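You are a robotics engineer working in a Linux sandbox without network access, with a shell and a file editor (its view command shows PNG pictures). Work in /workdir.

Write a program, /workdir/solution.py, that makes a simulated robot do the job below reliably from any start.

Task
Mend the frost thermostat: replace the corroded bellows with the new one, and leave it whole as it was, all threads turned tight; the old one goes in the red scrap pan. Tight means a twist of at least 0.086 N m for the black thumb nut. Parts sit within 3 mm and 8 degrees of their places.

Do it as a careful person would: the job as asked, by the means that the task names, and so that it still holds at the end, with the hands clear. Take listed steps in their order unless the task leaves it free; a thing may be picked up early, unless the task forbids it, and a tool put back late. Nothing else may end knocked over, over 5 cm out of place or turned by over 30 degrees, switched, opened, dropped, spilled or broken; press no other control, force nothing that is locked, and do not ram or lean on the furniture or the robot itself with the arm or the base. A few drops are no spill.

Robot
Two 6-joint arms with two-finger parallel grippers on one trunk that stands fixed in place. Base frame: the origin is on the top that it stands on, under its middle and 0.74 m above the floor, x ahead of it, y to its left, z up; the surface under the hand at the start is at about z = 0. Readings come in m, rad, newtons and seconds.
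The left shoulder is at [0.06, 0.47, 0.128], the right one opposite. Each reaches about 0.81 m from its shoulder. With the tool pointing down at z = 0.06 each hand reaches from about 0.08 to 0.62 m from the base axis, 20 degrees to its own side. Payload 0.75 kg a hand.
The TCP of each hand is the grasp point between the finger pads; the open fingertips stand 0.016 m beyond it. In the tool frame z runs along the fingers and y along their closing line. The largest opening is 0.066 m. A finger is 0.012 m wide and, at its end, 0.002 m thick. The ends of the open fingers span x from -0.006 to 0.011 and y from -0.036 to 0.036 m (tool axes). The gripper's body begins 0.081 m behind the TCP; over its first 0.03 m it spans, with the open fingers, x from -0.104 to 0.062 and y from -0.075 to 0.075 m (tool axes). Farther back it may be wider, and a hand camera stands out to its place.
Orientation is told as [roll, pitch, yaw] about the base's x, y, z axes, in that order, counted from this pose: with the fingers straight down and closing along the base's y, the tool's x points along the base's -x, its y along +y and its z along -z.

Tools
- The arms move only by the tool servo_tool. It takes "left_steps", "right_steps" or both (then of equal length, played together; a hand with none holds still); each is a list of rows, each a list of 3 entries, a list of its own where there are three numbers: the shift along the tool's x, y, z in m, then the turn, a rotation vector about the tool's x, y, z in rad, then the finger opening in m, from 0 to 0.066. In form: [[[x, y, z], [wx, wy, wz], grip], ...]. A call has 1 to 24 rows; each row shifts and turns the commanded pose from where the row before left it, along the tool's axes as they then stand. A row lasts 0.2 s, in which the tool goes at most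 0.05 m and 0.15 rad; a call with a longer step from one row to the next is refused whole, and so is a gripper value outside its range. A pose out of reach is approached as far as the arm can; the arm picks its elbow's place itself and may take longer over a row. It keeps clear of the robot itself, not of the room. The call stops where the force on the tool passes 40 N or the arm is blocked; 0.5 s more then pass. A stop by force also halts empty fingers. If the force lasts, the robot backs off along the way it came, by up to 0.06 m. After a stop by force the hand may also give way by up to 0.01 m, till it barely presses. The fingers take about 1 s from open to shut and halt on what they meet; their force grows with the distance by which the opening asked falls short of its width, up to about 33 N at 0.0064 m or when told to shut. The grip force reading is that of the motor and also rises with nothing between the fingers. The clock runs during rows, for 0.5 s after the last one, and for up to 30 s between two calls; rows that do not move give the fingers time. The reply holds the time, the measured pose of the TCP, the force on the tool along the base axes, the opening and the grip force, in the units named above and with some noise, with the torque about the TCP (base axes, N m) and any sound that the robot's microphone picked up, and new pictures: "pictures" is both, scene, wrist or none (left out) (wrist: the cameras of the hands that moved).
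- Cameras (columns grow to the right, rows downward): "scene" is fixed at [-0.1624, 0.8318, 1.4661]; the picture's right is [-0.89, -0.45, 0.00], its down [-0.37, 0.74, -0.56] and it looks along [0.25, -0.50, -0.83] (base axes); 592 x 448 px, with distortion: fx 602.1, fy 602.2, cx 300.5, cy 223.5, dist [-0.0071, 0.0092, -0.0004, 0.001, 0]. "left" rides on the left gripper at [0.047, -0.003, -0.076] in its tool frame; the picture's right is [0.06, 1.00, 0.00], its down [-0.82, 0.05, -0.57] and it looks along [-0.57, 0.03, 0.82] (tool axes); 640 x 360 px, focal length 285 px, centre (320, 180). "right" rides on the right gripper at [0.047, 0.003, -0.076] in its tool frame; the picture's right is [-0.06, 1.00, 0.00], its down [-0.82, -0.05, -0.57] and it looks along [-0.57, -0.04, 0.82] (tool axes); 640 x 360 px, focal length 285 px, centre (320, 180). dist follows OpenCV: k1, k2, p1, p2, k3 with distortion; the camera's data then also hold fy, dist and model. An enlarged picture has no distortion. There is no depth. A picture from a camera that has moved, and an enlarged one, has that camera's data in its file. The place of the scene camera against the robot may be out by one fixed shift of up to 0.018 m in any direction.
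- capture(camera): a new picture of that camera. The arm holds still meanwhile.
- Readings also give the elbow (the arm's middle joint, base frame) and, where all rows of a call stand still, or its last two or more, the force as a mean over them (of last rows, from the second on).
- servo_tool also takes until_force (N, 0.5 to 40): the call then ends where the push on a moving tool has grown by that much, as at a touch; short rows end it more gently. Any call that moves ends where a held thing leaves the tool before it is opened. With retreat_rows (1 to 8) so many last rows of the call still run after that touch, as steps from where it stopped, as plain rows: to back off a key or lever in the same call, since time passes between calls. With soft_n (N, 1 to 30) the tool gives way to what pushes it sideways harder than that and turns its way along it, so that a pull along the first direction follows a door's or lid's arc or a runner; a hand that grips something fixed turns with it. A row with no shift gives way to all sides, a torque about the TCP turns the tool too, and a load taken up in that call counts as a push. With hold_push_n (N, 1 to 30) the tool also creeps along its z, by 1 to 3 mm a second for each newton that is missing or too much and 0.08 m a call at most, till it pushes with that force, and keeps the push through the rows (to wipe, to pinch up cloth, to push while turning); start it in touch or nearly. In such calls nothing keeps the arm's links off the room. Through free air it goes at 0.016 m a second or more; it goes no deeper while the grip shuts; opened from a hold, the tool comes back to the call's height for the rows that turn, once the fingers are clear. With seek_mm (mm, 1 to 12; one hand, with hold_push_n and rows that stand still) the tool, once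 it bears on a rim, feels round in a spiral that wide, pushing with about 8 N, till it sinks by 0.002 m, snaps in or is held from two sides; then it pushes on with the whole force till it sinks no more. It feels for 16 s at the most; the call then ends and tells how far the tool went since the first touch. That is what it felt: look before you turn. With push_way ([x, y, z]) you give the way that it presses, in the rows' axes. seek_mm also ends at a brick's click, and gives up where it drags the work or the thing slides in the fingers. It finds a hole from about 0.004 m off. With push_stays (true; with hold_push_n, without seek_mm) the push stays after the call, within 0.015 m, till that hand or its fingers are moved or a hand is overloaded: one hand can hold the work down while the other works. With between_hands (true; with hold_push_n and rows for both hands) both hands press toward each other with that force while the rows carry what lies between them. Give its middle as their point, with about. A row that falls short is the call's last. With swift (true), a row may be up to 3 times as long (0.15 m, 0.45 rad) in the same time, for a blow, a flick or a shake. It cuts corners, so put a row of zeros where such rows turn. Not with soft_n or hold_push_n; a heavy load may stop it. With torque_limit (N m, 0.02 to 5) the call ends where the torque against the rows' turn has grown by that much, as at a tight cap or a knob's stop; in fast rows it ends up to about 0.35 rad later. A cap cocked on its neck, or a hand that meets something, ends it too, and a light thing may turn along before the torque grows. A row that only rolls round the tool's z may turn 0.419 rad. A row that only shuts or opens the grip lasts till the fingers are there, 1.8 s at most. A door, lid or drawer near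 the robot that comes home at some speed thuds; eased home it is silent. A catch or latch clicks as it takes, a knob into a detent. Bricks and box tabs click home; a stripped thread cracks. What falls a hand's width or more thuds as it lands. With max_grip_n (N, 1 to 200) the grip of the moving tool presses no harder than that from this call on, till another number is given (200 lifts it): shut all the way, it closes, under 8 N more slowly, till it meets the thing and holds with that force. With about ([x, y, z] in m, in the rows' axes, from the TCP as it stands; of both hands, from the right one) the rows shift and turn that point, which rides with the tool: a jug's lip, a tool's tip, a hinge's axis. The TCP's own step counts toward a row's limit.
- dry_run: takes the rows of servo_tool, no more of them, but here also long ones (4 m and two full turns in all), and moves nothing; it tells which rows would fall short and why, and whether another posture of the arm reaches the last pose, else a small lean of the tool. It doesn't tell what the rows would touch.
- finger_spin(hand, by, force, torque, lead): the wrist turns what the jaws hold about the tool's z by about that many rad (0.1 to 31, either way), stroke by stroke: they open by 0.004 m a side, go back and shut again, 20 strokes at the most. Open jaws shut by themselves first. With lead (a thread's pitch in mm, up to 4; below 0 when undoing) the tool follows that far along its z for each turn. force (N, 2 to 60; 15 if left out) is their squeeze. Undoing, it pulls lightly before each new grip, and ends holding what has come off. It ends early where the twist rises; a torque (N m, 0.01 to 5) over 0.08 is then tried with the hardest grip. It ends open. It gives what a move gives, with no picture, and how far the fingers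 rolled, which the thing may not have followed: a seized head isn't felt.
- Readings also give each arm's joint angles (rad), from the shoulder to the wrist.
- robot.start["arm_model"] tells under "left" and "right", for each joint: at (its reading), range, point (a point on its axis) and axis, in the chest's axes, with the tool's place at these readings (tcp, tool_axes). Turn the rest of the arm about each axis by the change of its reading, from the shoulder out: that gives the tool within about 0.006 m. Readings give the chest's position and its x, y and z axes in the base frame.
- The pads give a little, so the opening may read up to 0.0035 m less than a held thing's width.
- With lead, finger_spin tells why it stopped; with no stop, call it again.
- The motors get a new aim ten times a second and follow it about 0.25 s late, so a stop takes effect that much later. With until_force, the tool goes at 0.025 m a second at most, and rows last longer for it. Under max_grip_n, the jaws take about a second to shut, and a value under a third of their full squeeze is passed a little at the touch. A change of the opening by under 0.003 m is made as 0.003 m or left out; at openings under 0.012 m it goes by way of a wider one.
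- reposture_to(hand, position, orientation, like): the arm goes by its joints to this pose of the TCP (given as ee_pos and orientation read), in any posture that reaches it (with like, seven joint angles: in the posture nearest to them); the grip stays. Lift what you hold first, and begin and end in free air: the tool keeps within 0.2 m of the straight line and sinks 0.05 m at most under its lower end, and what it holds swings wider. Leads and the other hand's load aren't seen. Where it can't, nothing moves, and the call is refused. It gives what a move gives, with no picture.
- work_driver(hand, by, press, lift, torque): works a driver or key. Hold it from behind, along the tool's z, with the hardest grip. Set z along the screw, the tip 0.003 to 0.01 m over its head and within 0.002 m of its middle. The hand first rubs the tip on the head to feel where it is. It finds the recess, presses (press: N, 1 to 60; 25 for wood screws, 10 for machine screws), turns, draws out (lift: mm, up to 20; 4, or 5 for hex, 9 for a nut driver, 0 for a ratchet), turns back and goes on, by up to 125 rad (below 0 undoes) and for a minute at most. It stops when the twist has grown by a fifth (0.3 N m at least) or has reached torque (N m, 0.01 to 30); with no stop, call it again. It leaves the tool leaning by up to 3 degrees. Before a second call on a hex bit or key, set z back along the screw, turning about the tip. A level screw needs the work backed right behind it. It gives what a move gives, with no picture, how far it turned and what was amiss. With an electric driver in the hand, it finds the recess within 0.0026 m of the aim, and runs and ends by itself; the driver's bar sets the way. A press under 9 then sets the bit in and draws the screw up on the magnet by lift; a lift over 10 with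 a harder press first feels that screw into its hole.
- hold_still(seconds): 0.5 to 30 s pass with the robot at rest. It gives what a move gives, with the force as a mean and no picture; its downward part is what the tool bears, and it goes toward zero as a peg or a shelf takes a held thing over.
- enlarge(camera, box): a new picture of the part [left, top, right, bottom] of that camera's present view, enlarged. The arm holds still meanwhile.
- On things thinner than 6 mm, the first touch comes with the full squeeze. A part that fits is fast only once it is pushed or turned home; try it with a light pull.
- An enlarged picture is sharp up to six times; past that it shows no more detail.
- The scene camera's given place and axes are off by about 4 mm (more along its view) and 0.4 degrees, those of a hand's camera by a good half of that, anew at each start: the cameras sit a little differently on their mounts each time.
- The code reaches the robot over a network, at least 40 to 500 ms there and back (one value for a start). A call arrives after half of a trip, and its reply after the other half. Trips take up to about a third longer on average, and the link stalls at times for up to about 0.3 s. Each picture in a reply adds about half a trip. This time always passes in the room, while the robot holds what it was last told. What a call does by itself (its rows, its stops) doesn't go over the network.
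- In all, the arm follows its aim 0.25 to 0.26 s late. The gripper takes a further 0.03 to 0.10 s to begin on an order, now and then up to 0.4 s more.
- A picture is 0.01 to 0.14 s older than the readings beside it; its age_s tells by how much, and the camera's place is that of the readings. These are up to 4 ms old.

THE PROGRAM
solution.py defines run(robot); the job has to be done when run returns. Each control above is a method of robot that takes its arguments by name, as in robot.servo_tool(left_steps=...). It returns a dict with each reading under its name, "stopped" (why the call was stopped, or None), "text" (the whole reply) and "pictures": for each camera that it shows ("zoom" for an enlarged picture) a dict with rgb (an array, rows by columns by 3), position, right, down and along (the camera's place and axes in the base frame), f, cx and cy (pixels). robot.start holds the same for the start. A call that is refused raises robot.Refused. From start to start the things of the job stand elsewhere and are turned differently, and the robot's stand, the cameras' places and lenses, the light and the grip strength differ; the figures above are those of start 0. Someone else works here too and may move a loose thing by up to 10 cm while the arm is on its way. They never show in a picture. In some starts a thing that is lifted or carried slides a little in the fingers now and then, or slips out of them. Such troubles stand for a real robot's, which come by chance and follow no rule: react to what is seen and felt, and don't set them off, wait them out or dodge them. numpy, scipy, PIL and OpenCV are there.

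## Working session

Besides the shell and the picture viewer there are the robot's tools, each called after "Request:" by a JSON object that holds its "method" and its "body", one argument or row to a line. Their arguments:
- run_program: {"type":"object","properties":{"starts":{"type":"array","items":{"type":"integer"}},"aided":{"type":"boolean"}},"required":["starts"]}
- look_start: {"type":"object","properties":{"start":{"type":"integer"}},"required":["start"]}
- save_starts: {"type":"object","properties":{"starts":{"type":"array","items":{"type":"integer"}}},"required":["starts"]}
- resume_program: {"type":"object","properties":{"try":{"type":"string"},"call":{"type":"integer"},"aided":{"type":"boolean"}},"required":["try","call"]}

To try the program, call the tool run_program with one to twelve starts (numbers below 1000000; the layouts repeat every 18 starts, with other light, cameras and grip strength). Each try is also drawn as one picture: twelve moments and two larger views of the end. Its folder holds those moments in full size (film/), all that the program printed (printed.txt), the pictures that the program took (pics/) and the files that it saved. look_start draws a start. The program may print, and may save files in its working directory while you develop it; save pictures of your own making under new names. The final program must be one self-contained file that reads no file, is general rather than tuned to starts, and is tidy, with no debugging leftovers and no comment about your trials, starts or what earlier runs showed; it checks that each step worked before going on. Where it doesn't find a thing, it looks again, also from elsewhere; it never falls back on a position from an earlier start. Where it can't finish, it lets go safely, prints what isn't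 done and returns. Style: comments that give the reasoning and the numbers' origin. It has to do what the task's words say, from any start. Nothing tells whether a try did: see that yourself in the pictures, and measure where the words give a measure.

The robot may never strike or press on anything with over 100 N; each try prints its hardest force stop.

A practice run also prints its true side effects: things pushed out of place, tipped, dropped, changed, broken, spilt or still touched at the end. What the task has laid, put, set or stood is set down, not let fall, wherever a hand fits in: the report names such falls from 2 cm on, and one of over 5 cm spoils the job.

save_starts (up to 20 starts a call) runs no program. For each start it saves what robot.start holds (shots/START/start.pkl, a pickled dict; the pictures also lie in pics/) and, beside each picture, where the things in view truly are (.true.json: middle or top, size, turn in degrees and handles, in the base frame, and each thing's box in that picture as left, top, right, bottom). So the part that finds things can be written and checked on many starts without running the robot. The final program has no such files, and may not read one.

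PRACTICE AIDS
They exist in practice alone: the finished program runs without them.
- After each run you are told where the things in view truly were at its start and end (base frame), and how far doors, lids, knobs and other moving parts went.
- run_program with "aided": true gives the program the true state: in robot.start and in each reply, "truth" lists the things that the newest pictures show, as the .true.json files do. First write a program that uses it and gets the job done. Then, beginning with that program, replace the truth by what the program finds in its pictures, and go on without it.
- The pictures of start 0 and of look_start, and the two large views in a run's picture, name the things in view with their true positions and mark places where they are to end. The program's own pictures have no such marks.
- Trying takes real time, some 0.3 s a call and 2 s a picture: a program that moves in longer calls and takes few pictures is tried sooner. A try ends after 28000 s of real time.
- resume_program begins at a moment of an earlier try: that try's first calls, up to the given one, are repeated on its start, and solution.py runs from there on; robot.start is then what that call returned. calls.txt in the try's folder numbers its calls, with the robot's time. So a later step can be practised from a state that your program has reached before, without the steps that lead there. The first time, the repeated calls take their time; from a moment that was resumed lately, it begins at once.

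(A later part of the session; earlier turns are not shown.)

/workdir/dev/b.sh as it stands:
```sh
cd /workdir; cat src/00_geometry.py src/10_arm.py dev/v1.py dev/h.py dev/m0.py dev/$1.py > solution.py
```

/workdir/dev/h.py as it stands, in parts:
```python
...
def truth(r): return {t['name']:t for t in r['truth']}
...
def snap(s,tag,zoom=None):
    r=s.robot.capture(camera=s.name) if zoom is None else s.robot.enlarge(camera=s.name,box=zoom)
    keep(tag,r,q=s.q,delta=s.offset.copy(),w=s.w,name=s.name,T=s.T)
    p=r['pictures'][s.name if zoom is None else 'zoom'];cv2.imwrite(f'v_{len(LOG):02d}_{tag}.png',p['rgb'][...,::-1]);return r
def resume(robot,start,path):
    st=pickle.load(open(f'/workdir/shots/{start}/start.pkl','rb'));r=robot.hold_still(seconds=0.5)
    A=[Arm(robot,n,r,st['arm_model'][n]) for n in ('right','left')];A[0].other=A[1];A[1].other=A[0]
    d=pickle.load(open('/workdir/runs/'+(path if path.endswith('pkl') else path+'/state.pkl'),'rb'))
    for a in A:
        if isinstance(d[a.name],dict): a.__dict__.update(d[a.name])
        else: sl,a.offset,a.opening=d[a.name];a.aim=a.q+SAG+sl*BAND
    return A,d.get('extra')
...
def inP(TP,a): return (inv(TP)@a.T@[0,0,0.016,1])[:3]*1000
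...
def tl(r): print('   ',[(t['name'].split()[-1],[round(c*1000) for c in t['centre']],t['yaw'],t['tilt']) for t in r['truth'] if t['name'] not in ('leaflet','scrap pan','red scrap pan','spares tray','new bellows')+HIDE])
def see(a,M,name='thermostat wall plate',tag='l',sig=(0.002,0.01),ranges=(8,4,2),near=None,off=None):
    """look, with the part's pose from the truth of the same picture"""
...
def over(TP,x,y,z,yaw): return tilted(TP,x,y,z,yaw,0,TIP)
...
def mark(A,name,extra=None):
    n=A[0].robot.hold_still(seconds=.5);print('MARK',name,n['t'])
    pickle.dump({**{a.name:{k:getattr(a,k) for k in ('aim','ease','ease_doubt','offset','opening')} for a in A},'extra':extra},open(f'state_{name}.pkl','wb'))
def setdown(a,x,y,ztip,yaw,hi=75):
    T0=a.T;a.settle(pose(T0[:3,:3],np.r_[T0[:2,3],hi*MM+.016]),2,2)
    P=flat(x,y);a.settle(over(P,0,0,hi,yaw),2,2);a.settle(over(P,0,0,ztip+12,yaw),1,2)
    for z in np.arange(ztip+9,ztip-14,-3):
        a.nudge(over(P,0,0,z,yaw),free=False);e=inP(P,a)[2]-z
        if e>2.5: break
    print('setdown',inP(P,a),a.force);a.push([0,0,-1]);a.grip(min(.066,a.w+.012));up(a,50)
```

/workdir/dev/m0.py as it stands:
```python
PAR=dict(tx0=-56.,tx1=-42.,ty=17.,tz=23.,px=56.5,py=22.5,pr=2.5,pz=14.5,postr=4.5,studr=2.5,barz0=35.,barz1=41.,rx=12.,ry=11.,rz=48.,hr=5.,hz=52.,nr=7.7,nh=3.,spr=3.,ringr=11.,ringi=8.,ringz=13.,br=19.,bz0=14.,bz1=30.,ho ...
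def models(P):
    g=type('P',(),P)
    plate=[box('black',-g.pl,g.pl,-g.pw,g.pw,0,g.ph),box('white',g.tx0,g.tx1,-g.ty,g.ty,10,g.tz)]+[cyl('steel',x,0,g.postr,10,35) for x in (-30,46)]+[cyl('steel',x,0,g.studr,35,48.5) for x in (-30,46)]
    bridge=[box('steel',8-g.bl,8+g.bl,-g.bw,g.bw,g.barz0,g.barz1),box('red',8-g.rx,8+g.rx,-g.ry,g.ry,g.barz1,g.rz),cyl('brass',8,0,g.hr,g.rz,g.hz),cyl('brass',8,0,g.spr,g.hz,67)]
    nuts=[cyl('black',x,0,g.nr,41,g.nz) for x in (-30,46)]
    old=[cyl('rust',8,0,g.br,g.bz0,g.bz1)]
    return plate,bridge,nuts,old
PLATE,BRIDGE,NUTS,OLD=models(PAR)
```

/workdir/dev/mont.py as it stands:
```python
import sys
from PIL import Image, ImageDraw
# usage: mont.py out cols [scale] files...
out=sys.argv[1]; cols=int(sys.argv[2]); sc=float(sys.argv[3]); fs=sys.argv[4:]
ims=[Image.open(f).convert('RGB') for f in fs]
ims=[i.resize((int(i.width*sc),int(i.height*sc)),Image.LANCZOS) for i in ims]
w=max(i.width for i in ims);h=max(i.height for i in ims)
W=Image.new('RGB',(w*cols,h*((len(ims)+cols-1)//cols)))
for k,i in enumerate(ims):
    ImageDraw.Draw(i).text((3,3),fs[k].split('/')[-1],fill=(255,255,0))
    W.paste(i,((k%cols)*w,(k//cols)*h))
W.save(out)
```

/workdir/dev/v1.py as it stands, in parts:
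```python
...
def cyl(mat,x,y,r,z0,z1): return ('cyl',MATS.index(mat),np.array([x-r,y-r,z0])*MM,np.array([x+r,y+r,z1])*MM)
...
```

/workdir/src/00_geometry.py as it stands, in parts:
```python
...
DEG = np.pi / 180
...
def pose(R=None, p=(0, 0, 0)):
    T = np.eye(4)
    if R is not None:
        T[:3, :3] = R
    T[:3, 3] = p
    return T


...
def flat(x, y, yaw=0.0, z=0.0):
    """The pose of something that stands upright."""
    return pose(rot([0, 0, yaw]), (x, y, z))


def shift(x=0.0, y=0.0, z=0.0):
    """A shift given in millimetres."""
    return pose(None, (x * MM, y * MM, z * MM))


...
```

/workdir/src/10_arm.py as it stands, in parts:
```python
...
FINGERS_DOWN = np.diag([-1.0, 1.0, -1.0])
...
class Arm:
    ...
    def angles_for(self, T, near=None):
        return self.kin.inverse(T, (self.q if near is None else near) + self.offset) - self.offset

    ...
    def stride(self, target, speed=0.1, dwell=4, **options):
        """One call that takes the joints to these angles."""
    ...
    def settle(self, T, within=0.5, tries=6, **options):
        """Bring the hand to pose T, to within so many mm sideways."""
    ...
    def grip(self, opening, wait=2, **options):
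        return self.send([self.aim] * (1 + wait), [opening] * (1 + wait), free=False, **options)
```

```bash
cd /workdir; cut -c1-200 runs/025_start13/printed.txt | head -18
```

```text
setdown [0.63 1.51 0.86] [ 1.6  1.  14.1]
0 [-29.81   0.31  45.33] [-28.89  -1.39  43.09] 0.0148 0.0139 [ 5.7 10.6 21. ] [0.251, -0.085, 0.047] 87.0 0 -71.0 []
1 [-30.05  -0.39  45.57] [-31.56  -1.9   45.98] 0.014 0.0139 [ 0.4  0.8 11.9] [0.251, -0.087, 0.047] -95.0 0 -71.0 []
2 [-30.36  -0.17  45.96] [-31.03  -1.64  46.07] 0.014 0.0139 [ 1.5  2.8 11.2] [0.251, -0.088, 0.047] 86.0 0 -71.0 []
3 [-30.16   0.41  46.02] [-30.01  -0.84  46.38] 0.014 0.0139 [-1.7 -1.1 11.3] [0.252, -0.091, 0.048] -94.0 0 -71.0 []
4 [-29.54   0.02  47.02] [-31.73  -1.16  47.34] 0.014 0.0139 [ 0.6  4.8 15.4] [0.252, -0.093, 0.048] 85.0 0 -71.0 []
5 [-29.72  -0.15  46.89] [-29.63  -0.68  47.3 ] 0.014 0.0139 [ 1.1  5.5 14.8] [0.254, -0.097, 0.048] -94.0 0 -70.0 []
6 [-29.52   0.24  47.28] [-31.56   0.21  47.33] 0.014 0.0139 [-0.2  2.2 12.6] [0.255, -0.099, 0.049] 86.0 0 -70.0 []
7 [-29.82   0.33  48.57] [-31.02  -0.66  48.48] 0.014 0.0139 [ 1.1  4.9 15.2] [0.256, -0.101, 0.049] -94.0 0 -70.0 []
8 [-28.79   0.63  47.21] [-30.41  -0.23  47.64] 0.014 0.0139 [-2.  -0.3 10.4] [0.258, -0.105, 0.05] 86.0 0 -70.0 []
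9 [-30.13   0.01  48.64] [-29.73  -0.92  49.13] 0.0139 0.0139 [ 2.2  6.3 15.1] [0.259, -0.108, 0.05] -93.0 0 -70.0 []
10 [-30.27  -0.1   49.33] [-29.7   -1.32  49.7 ] 0.014 0.0139 [-1.5 -1.4  9.8] [0.26, -0.111, 0.05] 87.0 0 -69.0 []
11 [-30.06  -0.41  49.48] [-30.17  -1.3   49.78] 0.0139 0.0139 [ 0.1  2.  14. ] [0.26, -0.113, 0.051] -93.0 0 -69.0 []
    [('plate', [270, -142, 27], -69.0, 1), ('bridge', [274, -149, 53], -69.0, 1), ('nut', [260, -114, 53], -93.0, 1), ('nut', [209, -212, 5], -58.0, 0), ('bellows', [274, -149, 24], -71.0, 1)]
12 [-30.41   0.42  50.53] [-31.56  -0.5   50.43] 0.014 0.0139 [ 3.2  4.9 15.1] [0.261, -0.113, 0.051] 86.0 1 -69.0 []
    [('plate', [271, -141, 25], -69.0, 0), ('bridge', [275, -149, 51], -69.0, 0), ('nut', [261, -112, 55], 86.0, 1), ('nut', [209, -212, 5], -58.0, 0), ('bellows', [275, -149, 22], -70.0, 0)]
    [('plate', [271, -141, 25], -69.0, 0), ('bridge', [275, -149, 51], -69.0, 0), ('nut', [261, -112, 66], 87.0, 1), ('nut', [209, -212, 5], -58.0, 0), ('bellows', [275, -149, 22], -70.0, 0)]
MARK nutB 656.5
```

```bash
cd /workdir
tail -1 runs/025_start13/calls.txt
cat > dev/e17.py <<'EOF'
def rise(a,mm): a.stride(a.angles_for(shift(0,0,mm)@a.T),free=False)
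def run(robot):
    A,_=resume(robot,13,'025_start13/state_bridgeup.pkl');a,b=A
    TP=flat(.272,-.144,-67*DEG);snap(a,'held')
    setdown(a,.185,-.055,10,23,hi=85);tl(snap(a,'parked'));snap(a,'parkedz',[160,20,480,200])
    a.opening=.066;a.settle(over(TP,8,0,80,90),1);TP,r=see(a,PLATE+OLD);snap(a,'oz',[160,20,480,200])
    a.settle(over(TP,8,0,70,0),1);TP,r=see(a,PLATE+OLD);snap(a,'oz',[160,20,480,200]);a.opening=.054
    a.settle(over(TP,8,0,45,0),1);TP,r=see(a,PLATE+OLD)
    a.settle(over(TP,8,0,17,0),.5,speed=.03);a.grip(0,max_grip_n=15);print('bellows w',a.w);snap(a,'b');mark(A,'grip');T=a.T
    for k in range(4): a.stride(a.angles_for(shift(0,0,4*k+4)@T),free=False);print(inP(TP,a),a.force,a.w);tl(snap(a,'b'))
    mark(A,'bellowsup')
EOF
sh dev/b.sh e17
```

```text
491 707.4 s hold_still
```

Request:
{"method": "resume_program", "body": {
  "try": "025_start13",
  "call": 491,
  "aided": true
}}

```text
start 13: the program ran to its end; ended at 769 s after 43 calls; force stops 0; side effects: fr old bellows is still touched; picture: runs/026_start13/film.png
truly, at the start (base frame, m): thermostat wall plate middle [0.26, -0.099, 0.025], turned -76.0 degrees; new bellows middle [0.159, 0.18, 0.015], turned -76.0 degrees; vented cover middle [0.26, -0.099, 0.034], turned -76.0 degrees; temperature knob middle [0.262, -0.107, 0.067], turned -76.0 degrees; red scrap pan top [0.24, -0.32, 0.004], turned -90.0 degrees; scrap pan middle [0.24, -0.32, 0.015], turned -90.0 degrees; leaflet middle [0.477, -0.041, 0.133], turned -85.0 degrees
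truly, at the end (base frame, m): thermostat wall plate middle [0.272, -0.145, 0.025], turned -67.0 degrees; new bellows middle [0.159, 0.18, 0.015], turned -76.0 degrees; switch bridge middle [0.185, -0.051, 0.018], turned -66.0 degrees; black thumb nut middle [0.255, -0.212, 0.005], turned 76.0 degrees; black thumb nut middle [0.209, -0.212, 0.005], turned -58.0 degrees; vented cover middle [0.103, -0.145, 0.024], turned -75.0 degrees; temperature knob middle [0.191, -0.157, 0.01], turned -76.0 degrees; corroded bellows middle [0.275, -0.152, 0.037], turned -68.0 degrees; red scrap pan top [0.24, -0.32, 0.004], turned -90.0 degrees; scrap pan middle [0.24, -0.32, 0.015], turned -90.0 degrees; leaflet middle [0.477, -0.041, 0.133], turned -85.0 degrees; spares tray middle [0.159, 0.18, 0.012], turned -76.0 degrees
setdown [ 0.61  2.07 10.64] [ 4.6 11.3  6.2]
    [('plate', [272, -144, 25], -66.0, 0), ('bridge', [185, -51, 18], -66.0, 0), ('nut', [255, -212, 5], 76.0, 0), ('nut', [209, -212, 5], -58.0, 0), ('bellows', [276, -152, 22], -68.0, 0)]
bellows w 0.0368
MARK grip 759.9
[ 9.26 -0.84 19.85] [ 0.9  1.4 -7.3] 0.0368
    [('plate', [272, -145, 25], -67.0, 0), ('bridge', [185, -51, 18], -66.0, 0), ('nut', [255, -212, 5], 76.0, 0), ('nut', [209, -212, 5], -58.0, 0), ('bellows', [275, -153, 24], -68.0, 0)]
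[ 9.02 -1.37 23.79] [-2.1 -1.2 -8.4] 0.0368
    [('plate', [272, -145, 25], -67.0, 0), ('bridge', [185, -51, 18], -66.0, 0), ('nut', [255, -212, 5], 76.0, 0), ('nut', [209, -212, 5], -58.0, 0), ('bellows', [275, -153, 28], -68.0, 0)]
[ 9.19 -0.99 27.8 ] [-0.3  0.8 -8.5] 0.0368
    [('plate', [272, -145, 25], -67.0, 0), ('bridge', [185, -51, 18], -66.0, 0), ('nut', [255, -212, 5], 76.0, 0), ('nut', [209, -212, 5], -58.0, 0), ('bellows', [275, -153, 32], -68.0, 0)]
[ 8.9  -1.16 32.02] [-0.8 -1.1 -8.8] 0.0368
    [('plate', [272, -145, 25], -67.0, 0), ('bridge', [185, -51, 18], -66.0, 0), ('nut', [255, -212, 5], 76.0, 0), ('nut', [209, -212, 5], -58.0, 0), ('bellows', [275, -153, 36], -68.0, 0)]
MARK bellowsup 768.9
```

```bash
cd /workdir; ls runs/026_start13/v_*; cd runs/026_start13; python3 ../../dev/mont.py /tmp/a.png 2 1 v_01* v_03* v_05* v_07* v_09* v_13*
```

```text
runs/026_start13/v_01_held.png
runs/026_start13/v_02_parked.png
runs/026_start13/v_03_parkedz.png
runs/026_start13/v_04_l.png
runs/026_start13/v_05_oz.png
runs/026_start13/v_06_l.png
runs/026_start13/v_07_oz.png
runs/026_start13/v_08_l.png
runs/026_start13/v_09_b.png
runs/026_start13/v_10_b.png
runs/026_start13/v_11_b.png
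runs/026_start13/v_12_b.png
runs/026_start13/v_13_b.png
```

View /tmp/a.png

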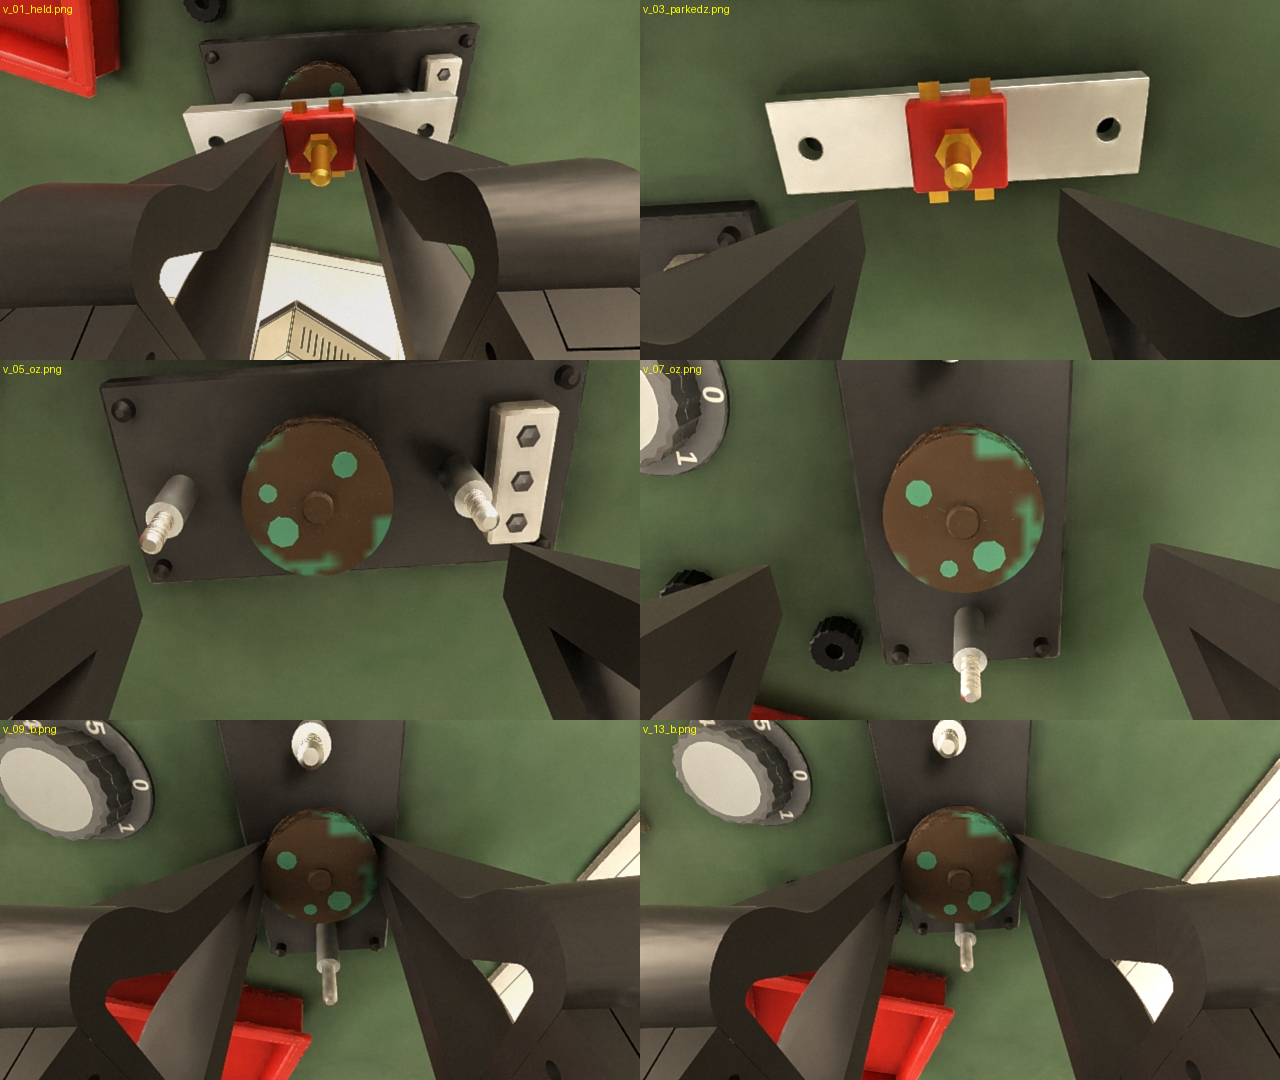

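```bash
cd /workdir
tail -1 runs/026_start13/calls.txt
cat > dev/e18.py <<'EOF'
NEW=[cyl('brass',0,0,19,2,19)]
def run(robot):
    A,_=resume(robot,13,'026_start13/state_bellowsup.pkl');a,b=A
    TP=flat(.272,-.145,-67*DEG)
    setdown(a,.24,-.32,10,-67,hi=85);r=snap(a,'pan');print(truth(r)['corroded bellows'])
    a.opening=.066
    for yaw,z in ((0,80),(50,70),(90,60),(140,70)):
        a.settle(over(TP,8,0,z,yaw),1.5,2);TP,r=see(a,PLATE);snap(a,'sz',[160,20,480,200])
    a.settle(pose(FINGERS_DOWN,(.25,-.33,.2)),3,1)
    P=flat(.159,.18,0,.004)
    b.settle(over(P,0,0,110,-76),3,2);snap(b,'n');b.settle(over(P,0,0,70,-76),2,2)
    P,r=see(b,NEW,'new bellows',sig=(.006,.03),ranges=(20,10,4,2),off=shift(0,0,4));snap(b,'nz',[160,20,480,200]);print(b.offset/DEG)
    b.opening=.054;b.settle(over(P,0,0,35,0),1,3);P,r=see(b,NEW,'new bellows',off=shift(0,0,4));snap(b,'nz',[160,20,480,200])
    b.settle(over(P,0,0,8,0),.7,3,speed=.03);b.grip(0,max_grip_n=15);print(b.w);snap(b,'nh')
    setdown(b,.2,.035,8,-76,hi=85);r=snap(b,'put');print(truth(r)['new bellows']);snap(b,'nz',[160,20,480,200])
    b.settle(pose(FINGERS_DOWN,(.25,.3,.2)),3,1)
    mark(A,'handed')
EOF
sh dev/b.sh e18
```

```text
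534 768.9 s hold_still
```

```bash
cd /workdir; ls; ls dev src runs
```

```text
dev
pics
runs
shots
solution.py
src
start0
dev:
b.sh
e1.py
e10.py
e11.py
e12.py
e13.py
e14.py
e15.py
e16.py
e17.py
e18.py
e2.py
e3.py
e4.py
e5.py
e6.py
e7.py
e8.py
e9.py
h.py
i1.py
i2.py
i3.py
i4.py
i5.py
m0.py
mont.py
plot.py
t1.py
t2.py
t3.py
v0.py
v1.py
x0.py
x1.py

runs:
002_start1
003_start16
004_start16
005_start13
005_start16
006_start16
007_start13
008_start13
009_start13
010_start13
011_start13
012_start13
013_start13
014_start13
015_start13
016_start13
016_start31
016_start49
017_start13
017_start31
018_start13
018_start19
019_start13
020_start13
020_start31
020_start49
021_start13
022_start13
023_start13
024_start13
025_start13
026_start13

src:
00_geometry.py
10_arm.py
```

```bash
cd /workdir; cat src/00_geometry.py src/10_arm.py
```

```text
import cv2
import numpy as np
from scipy.spatial.transform import Rotation

MM = 0.001
DEG = np.pi / 180


# ---------------------------------------------------------------- poses (4 x 4, metres)

def pose(R=None, p=(0, 0, 0)):
    T = np.eye(4)
    if R is not None:
        T[:3, :3] = R
    T[:3, 3] = p
    return T


def inv(T):
    return pose(T[:3, :3].T, -T[:3, :3].T @ T[:3, 3])


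def rot(v):
    return cv2.Rodrigues(np.asarray(v, float))[0]


def rotvec(R):
    return Rotation.from_matrix(R).as_rotvec()


def apply(T, points):
    return np.asarray(points) @ T[:3, :3].T + T[:3, 3]


def flat(x, y, yaw=0.0, z=0.0):
    """The pose of something that stands upright."""
    return pose(rot([0, 0, yaw]), (x, y, z))


def shift(x=0.0, y=0.0, z=0.0):
    """A shift given in millimetres."""
    return pose(None, (x * MM, y * MM, z * MM))


def yaw_of(T):
    return np.arctan2(T[1, 0], T[0, 0])


def wrap(angle, period=2 * np.pi):
    return (angle + period / 2) % period - period / 2


def gap(A, B):
    """The shift and the turn (base axes) that lead from pose A to pose B."""
    return np.r_[B[:3, 3] - A[:3, 3], rotvec(B[:3, :3] @ A[:3, :3].T)]


def moved(T, step):
    return pose(rot(step[3:]) @ T[:3, :3], T[:3, 3] + step[:3])


def norm(v):
    return float(np.linalg.norm(v))


class Trouble(Exception):
    """A step did not work, and trying again did not help."""


# ---------------------------------------------------------------- the arms

FINGERS_DOWN = np.diag([-1.0, 1.0, -1.0])
JOINTS = [0, 1, 3, 4, 5, 6]          # the third of the seven listed joints does not move
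OPEN = 0.066
# A joint is a spring towards its aim. It slips once it lags by more than BAND, and creeps inside
# that band with the time constant CREEP. All three were measured with slow ramps and steps.
STIFFNESS = np.array([70.0, 220.0, 400.0, 20.0, 60.0, 10.0])            # N m / rad
BAND = np.array([0.25, 1.08, 0.57, 0.18, 0.43, 0.35]) * DEG
CREEP = np.array([13.0, 28.0, 8.5, 30.0, 18.0, 12.0])                   # s
SAG = np.array([0.0, -0.8, 0.0, 0.3, 0.0, -0.2]) * DEG                    # aim - angle of a joint at ease
ROW = 0.2                                                               # s


class Kinematics:
    def __init__(self, model, chest):
        self.at = np.array(model["at"])[JOINTS]
        self.limits = np.array(model["range"])[JOINTS]
        self.points = apply(chest, np.array(model["point"])[JOINTS])
        axes = np.array(model["axis"])[JOINTS] @ chest[:3, :3].T
        self.axes = axes / np.linalg.norm(axes, axis=1)[:, None]
        self.tool = chest @ pose(Rotation.from_matrix(np.array(model["tool_axes"]).T).as_matrix(), model["tcp"])

    def chain(self, q):
        """The tool's pose, and a point on each joint's axis with that axis."""
        R, p, points, axes = np.eye(3), np.zeros(3), [], []
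        for axis, point, turn in zip(self.axes, self.points, q - self.at):
            here = R @ point + p
            points.append(here)
            axes.append(R @ axis)
            R = R @ rot(axis * turn)
            p = here - R @ point
        return pose(R, p) @ self.tool, np.array(points), np.array(axes)

    def forward(self, q):
        return self.chain(q)[0]

    def jacobian(self, q):
        T, points, axes = self.chain(q)
        return T, np.c_[np.cross(axes, T[:3, 3] - points), axes].T

    def inverse(self, T, q):
        for _ in range(30):
            now, J = self.jacobian(q)
            error = gap(now, T)
            if np.abs(error).max() < 1e-6:
                break
            step = np.linalg.solve(J.T @ J + 1e-7 * np.eye(6), J.T @ error)
            q = q + step * min(1.0, 0.3 / (np.abs(step).max() + 1e-12))
        return q


class Arm:
    """One arm: steers the soft, sticky joints to where the hand should truly be."""

    def __init__(self, robot, name, start, model):
        self.robot, self.name, self.other = robot, name, None
        self.kin = Kinematics(model, pose(np.array(start["chest axes"]).T, start["chest position"]))
        self.offset = np.zeros(6)        # true joint angles minus the read ones, learnt from the pictures
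        self.opening = OPEN
        self.read(start)
        self.aim = self.q + SAG
        self.forget_ease()

    def forget_ease(self):
        self.ease, self.ease_doubt = SAG.copy(), np.full(6, (0.5 * DEG) ** 2)

    def read(self, reply):
        name = self.name
        told = pose(Rotation.from_euler("xyz", reply[name + "_orientation"]).as_matrix() @ FINGERS_DOWN,
                    reply[name + "_ee_pos"])
        # Angles are told in steps of 0.1 degrees, the place in steps of 0.1 mm: weigh them so.
        q = np.array(reply[name + "_joint angles"])[JOINTS]
        T, J = self.kin.jacobian(q)
        weight = np.r_[np.full(3, 1 / 0.04e-3), np.full(3, 1 / (0.035 * DEG))]
        A = J * weight[:, None]
        self.q = q + np.linalg.solve(A.T @ A + np.eye(6) / (0.04 * DEG) ** 2, A.T @ (weight * gap(T, told)))
        self.time = reply["t"]
        self.width = reply[name + "_gripper_width"]
        self.force = np.array(reply[name + "_contact_force"])
        self.torque = np.array(reply[name + "_torque"])

    @property
    def T(self):
        """The true pose of the hand, as far as it is known."""
        return self.kin.forward(self.q + self.offset)

    def angles_for(self, T, near=None):
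        return self.kin.inverse(T, (self.q if near is None else near) + self.offset) - self.offset

    def send(self, aims, openings=None, free=True, **options):
        """Play one row for each set of joint aims. In free air, learn from the outcome where the joints are at ease."""
        openings = [self.opening] * len(aims) if openings is None else openings
        for first in range(0, len(aims), 24):
            part = aims[first:first + 24]
            poses = [self.kin.forward(q) for q in [self.aim] + part]
            steps = [inv(A) @ B for A, B in zip(poses, poses[1:])]
            rows = [[D[:3, 3].tolist(), rotvec(D[:3, :3]).tolist(), float(opening)]
                    for D, opening in zip(steps, openings[first:])]
            q, aim, time = self.q, self.aim, self.time
            reply = self.robot.servo_tool(**{self.name + "_steps": rows}, **options)
            self.opening = rows[-1][2]
            self.read(reply)
            self.other.read(reply)
            if reply["stopped"]:
                self.aim, self.ease_doubt = self.q, np.full(6, (0.5 * DEG) ** 2)
                break
            self.aim = part[-1]
            if free:
                self.learn_ease(q, [aim] + part, self.time - time)
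        return reply

    def learn_ease(self, q, aims, duration):
        def outcome(ease):
            angle = q
            spans = [max(duration - ROW * len(aims) - 0.1, 0.0)] + [ROW] * (len(aims) - 2) + [0.5]
            for aim, span in zip(aims, spans):
                lag = np.clip(aim - ease - angle, -BAND, BAND)
                angle = aim - ease - lag * np.exp(-span / CREEP)
            return angle
        probe = np.sqrt(self.ease_doubt)
        slope = (outcome(self.ease + probe) - outcome(self.ease - probe)) / (2 * probe)
        self.ease_doubt = self.ease_doubt + (0.02 * DEG) ** 2 + min(0.3 * norm(self.q - q), 0.2) * (1.0 * DEG) ** 2
        noise = (0.04 * DEG) ** 2 + (0.12 * DEG * slope) ** 2
        gain = self.ease_doubt * slope / (self.ease_doubt * slope ** 2 + noise)
        surprise = self.q - outcome(self.ease)
        if np.abs(surprise).max() > 1.5 * DEG:      # friction cannot explain this: something was in the way
            return
        self.ease = np.clip(self.ease + gain * surprise, SAG - 1.2 * DEG, SAG + 1.2 * DEG)
        self.ease_doubt = self.ease_doubt * (1 - gain * slope)

    def ramp(self, start, end, speed=0.1):
        """Joint aims, one a row, that lead evenly from start to end."""
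        A, B = self.kin.forward(start), self.kin.forward(end)
        step, change = gap(A, B), np.abs(end - start)
        roll_only = change[:5].max() < 0.3 * DEG
        count = max(norm(step[:3]) / (speed * ROW), norm(step[3:]) / (0.13 if not roll_only else 0.13), change[:5].max() / 0.1)
        count = max(int(np.ceil(count)), 1)
        return [start + (end - start) * (k + 1) / count for k in range(count)]

    def stride(self, target, speed=0.1, dwell=4, **options):
        """One call that takes the joints to these angles."""
        change = target - self.q
        # Lead by most of the friction band for a real move; a tiny one is left to the creep, which
        # cannot overshoot. The shoulder hardly creeps, so it is led sooner.
        lead = np.sign(change) * np.minimum(np.abs(change) * [2, 8, 2, 2, 2, 2], [0.7, 0.88, 0.7, 0.7, 0.7, 0.7] * BAND)
        first, last = self.q + self.ease + lead, target + self.ease + lead
        aims = self.ramp(first, last, speed)
        aims = self.ramp(self.aim, first) + aims if len(aims) > 1 else self.ramp(self.aim, last)
        return self.send(aims + [last] * dwell, **options)

    def nudge(self, T, **options):
        """A small move, made by the wrist where a slight lean allows it: the wrist sticks least."""
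        error = gap(self.T, T)
        lean = norm(error[3:])
        error[3:] *= max(0.0, 1 - 0.3 * DEG / (lean + 1e-9))
        if norm(error[:3]) > 4 * MM or lean > 1.2 * DEG:
            return self.stride(self.angles_for(T), **options)
        weight = np.array([1, 1, 0.5, 0.04, 0.04, 0.08])
        A = self.kin.jacobian(self.q + self.offset)[1] * weight[:, None]
        reluctance = np.diag([0.1, 0.01, 0.15, 0.03, 0.03, 0.01]) ** 2
        return self.stride(self.q + np.linalg.solve(A.T @ A + reluctance, A.T @ (weight * error)), **options)

    def settle(self, T, within=0.5, tries=6, **options):
        """Bring the hand to pose T, to within so many mm sideways."""
        for _ in range(tries):
            error = gap(self.T, T)
            if norm(error[:2]) < within * MM and abs(error[2]) < (within + 0.4) * MM and norm(error[3:]) < 1.2 * DEG:
                return True
            self.nudge(T, **options)
        return False

    def loaded(self, q, force):
        """The aims with which the hand, held at angles q, exerts this force (base axes)."""
        torque = self.kin.jacobian(q)[1][:3].T @ force
        spring = torque / STIFFNESS
        return q + self.ease + spring + np.clip(3 * spring, -0.85 * BAND, 0.85 * BAND)

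    def push(self, force, q=None, dwell=2, **options):
        aim = self.loaded(self.q if q is None else q, np.asarray(force, float))
        return self.send(self.ramp(self.aim, aim, 0.02) + [aim] * dwell, free=False, **options)

    def grip(self, opening, wait=2, **options):
        return self.send([self.aim] * (1 + wait), [opening] * (1 + wait), free=False, **options)
```

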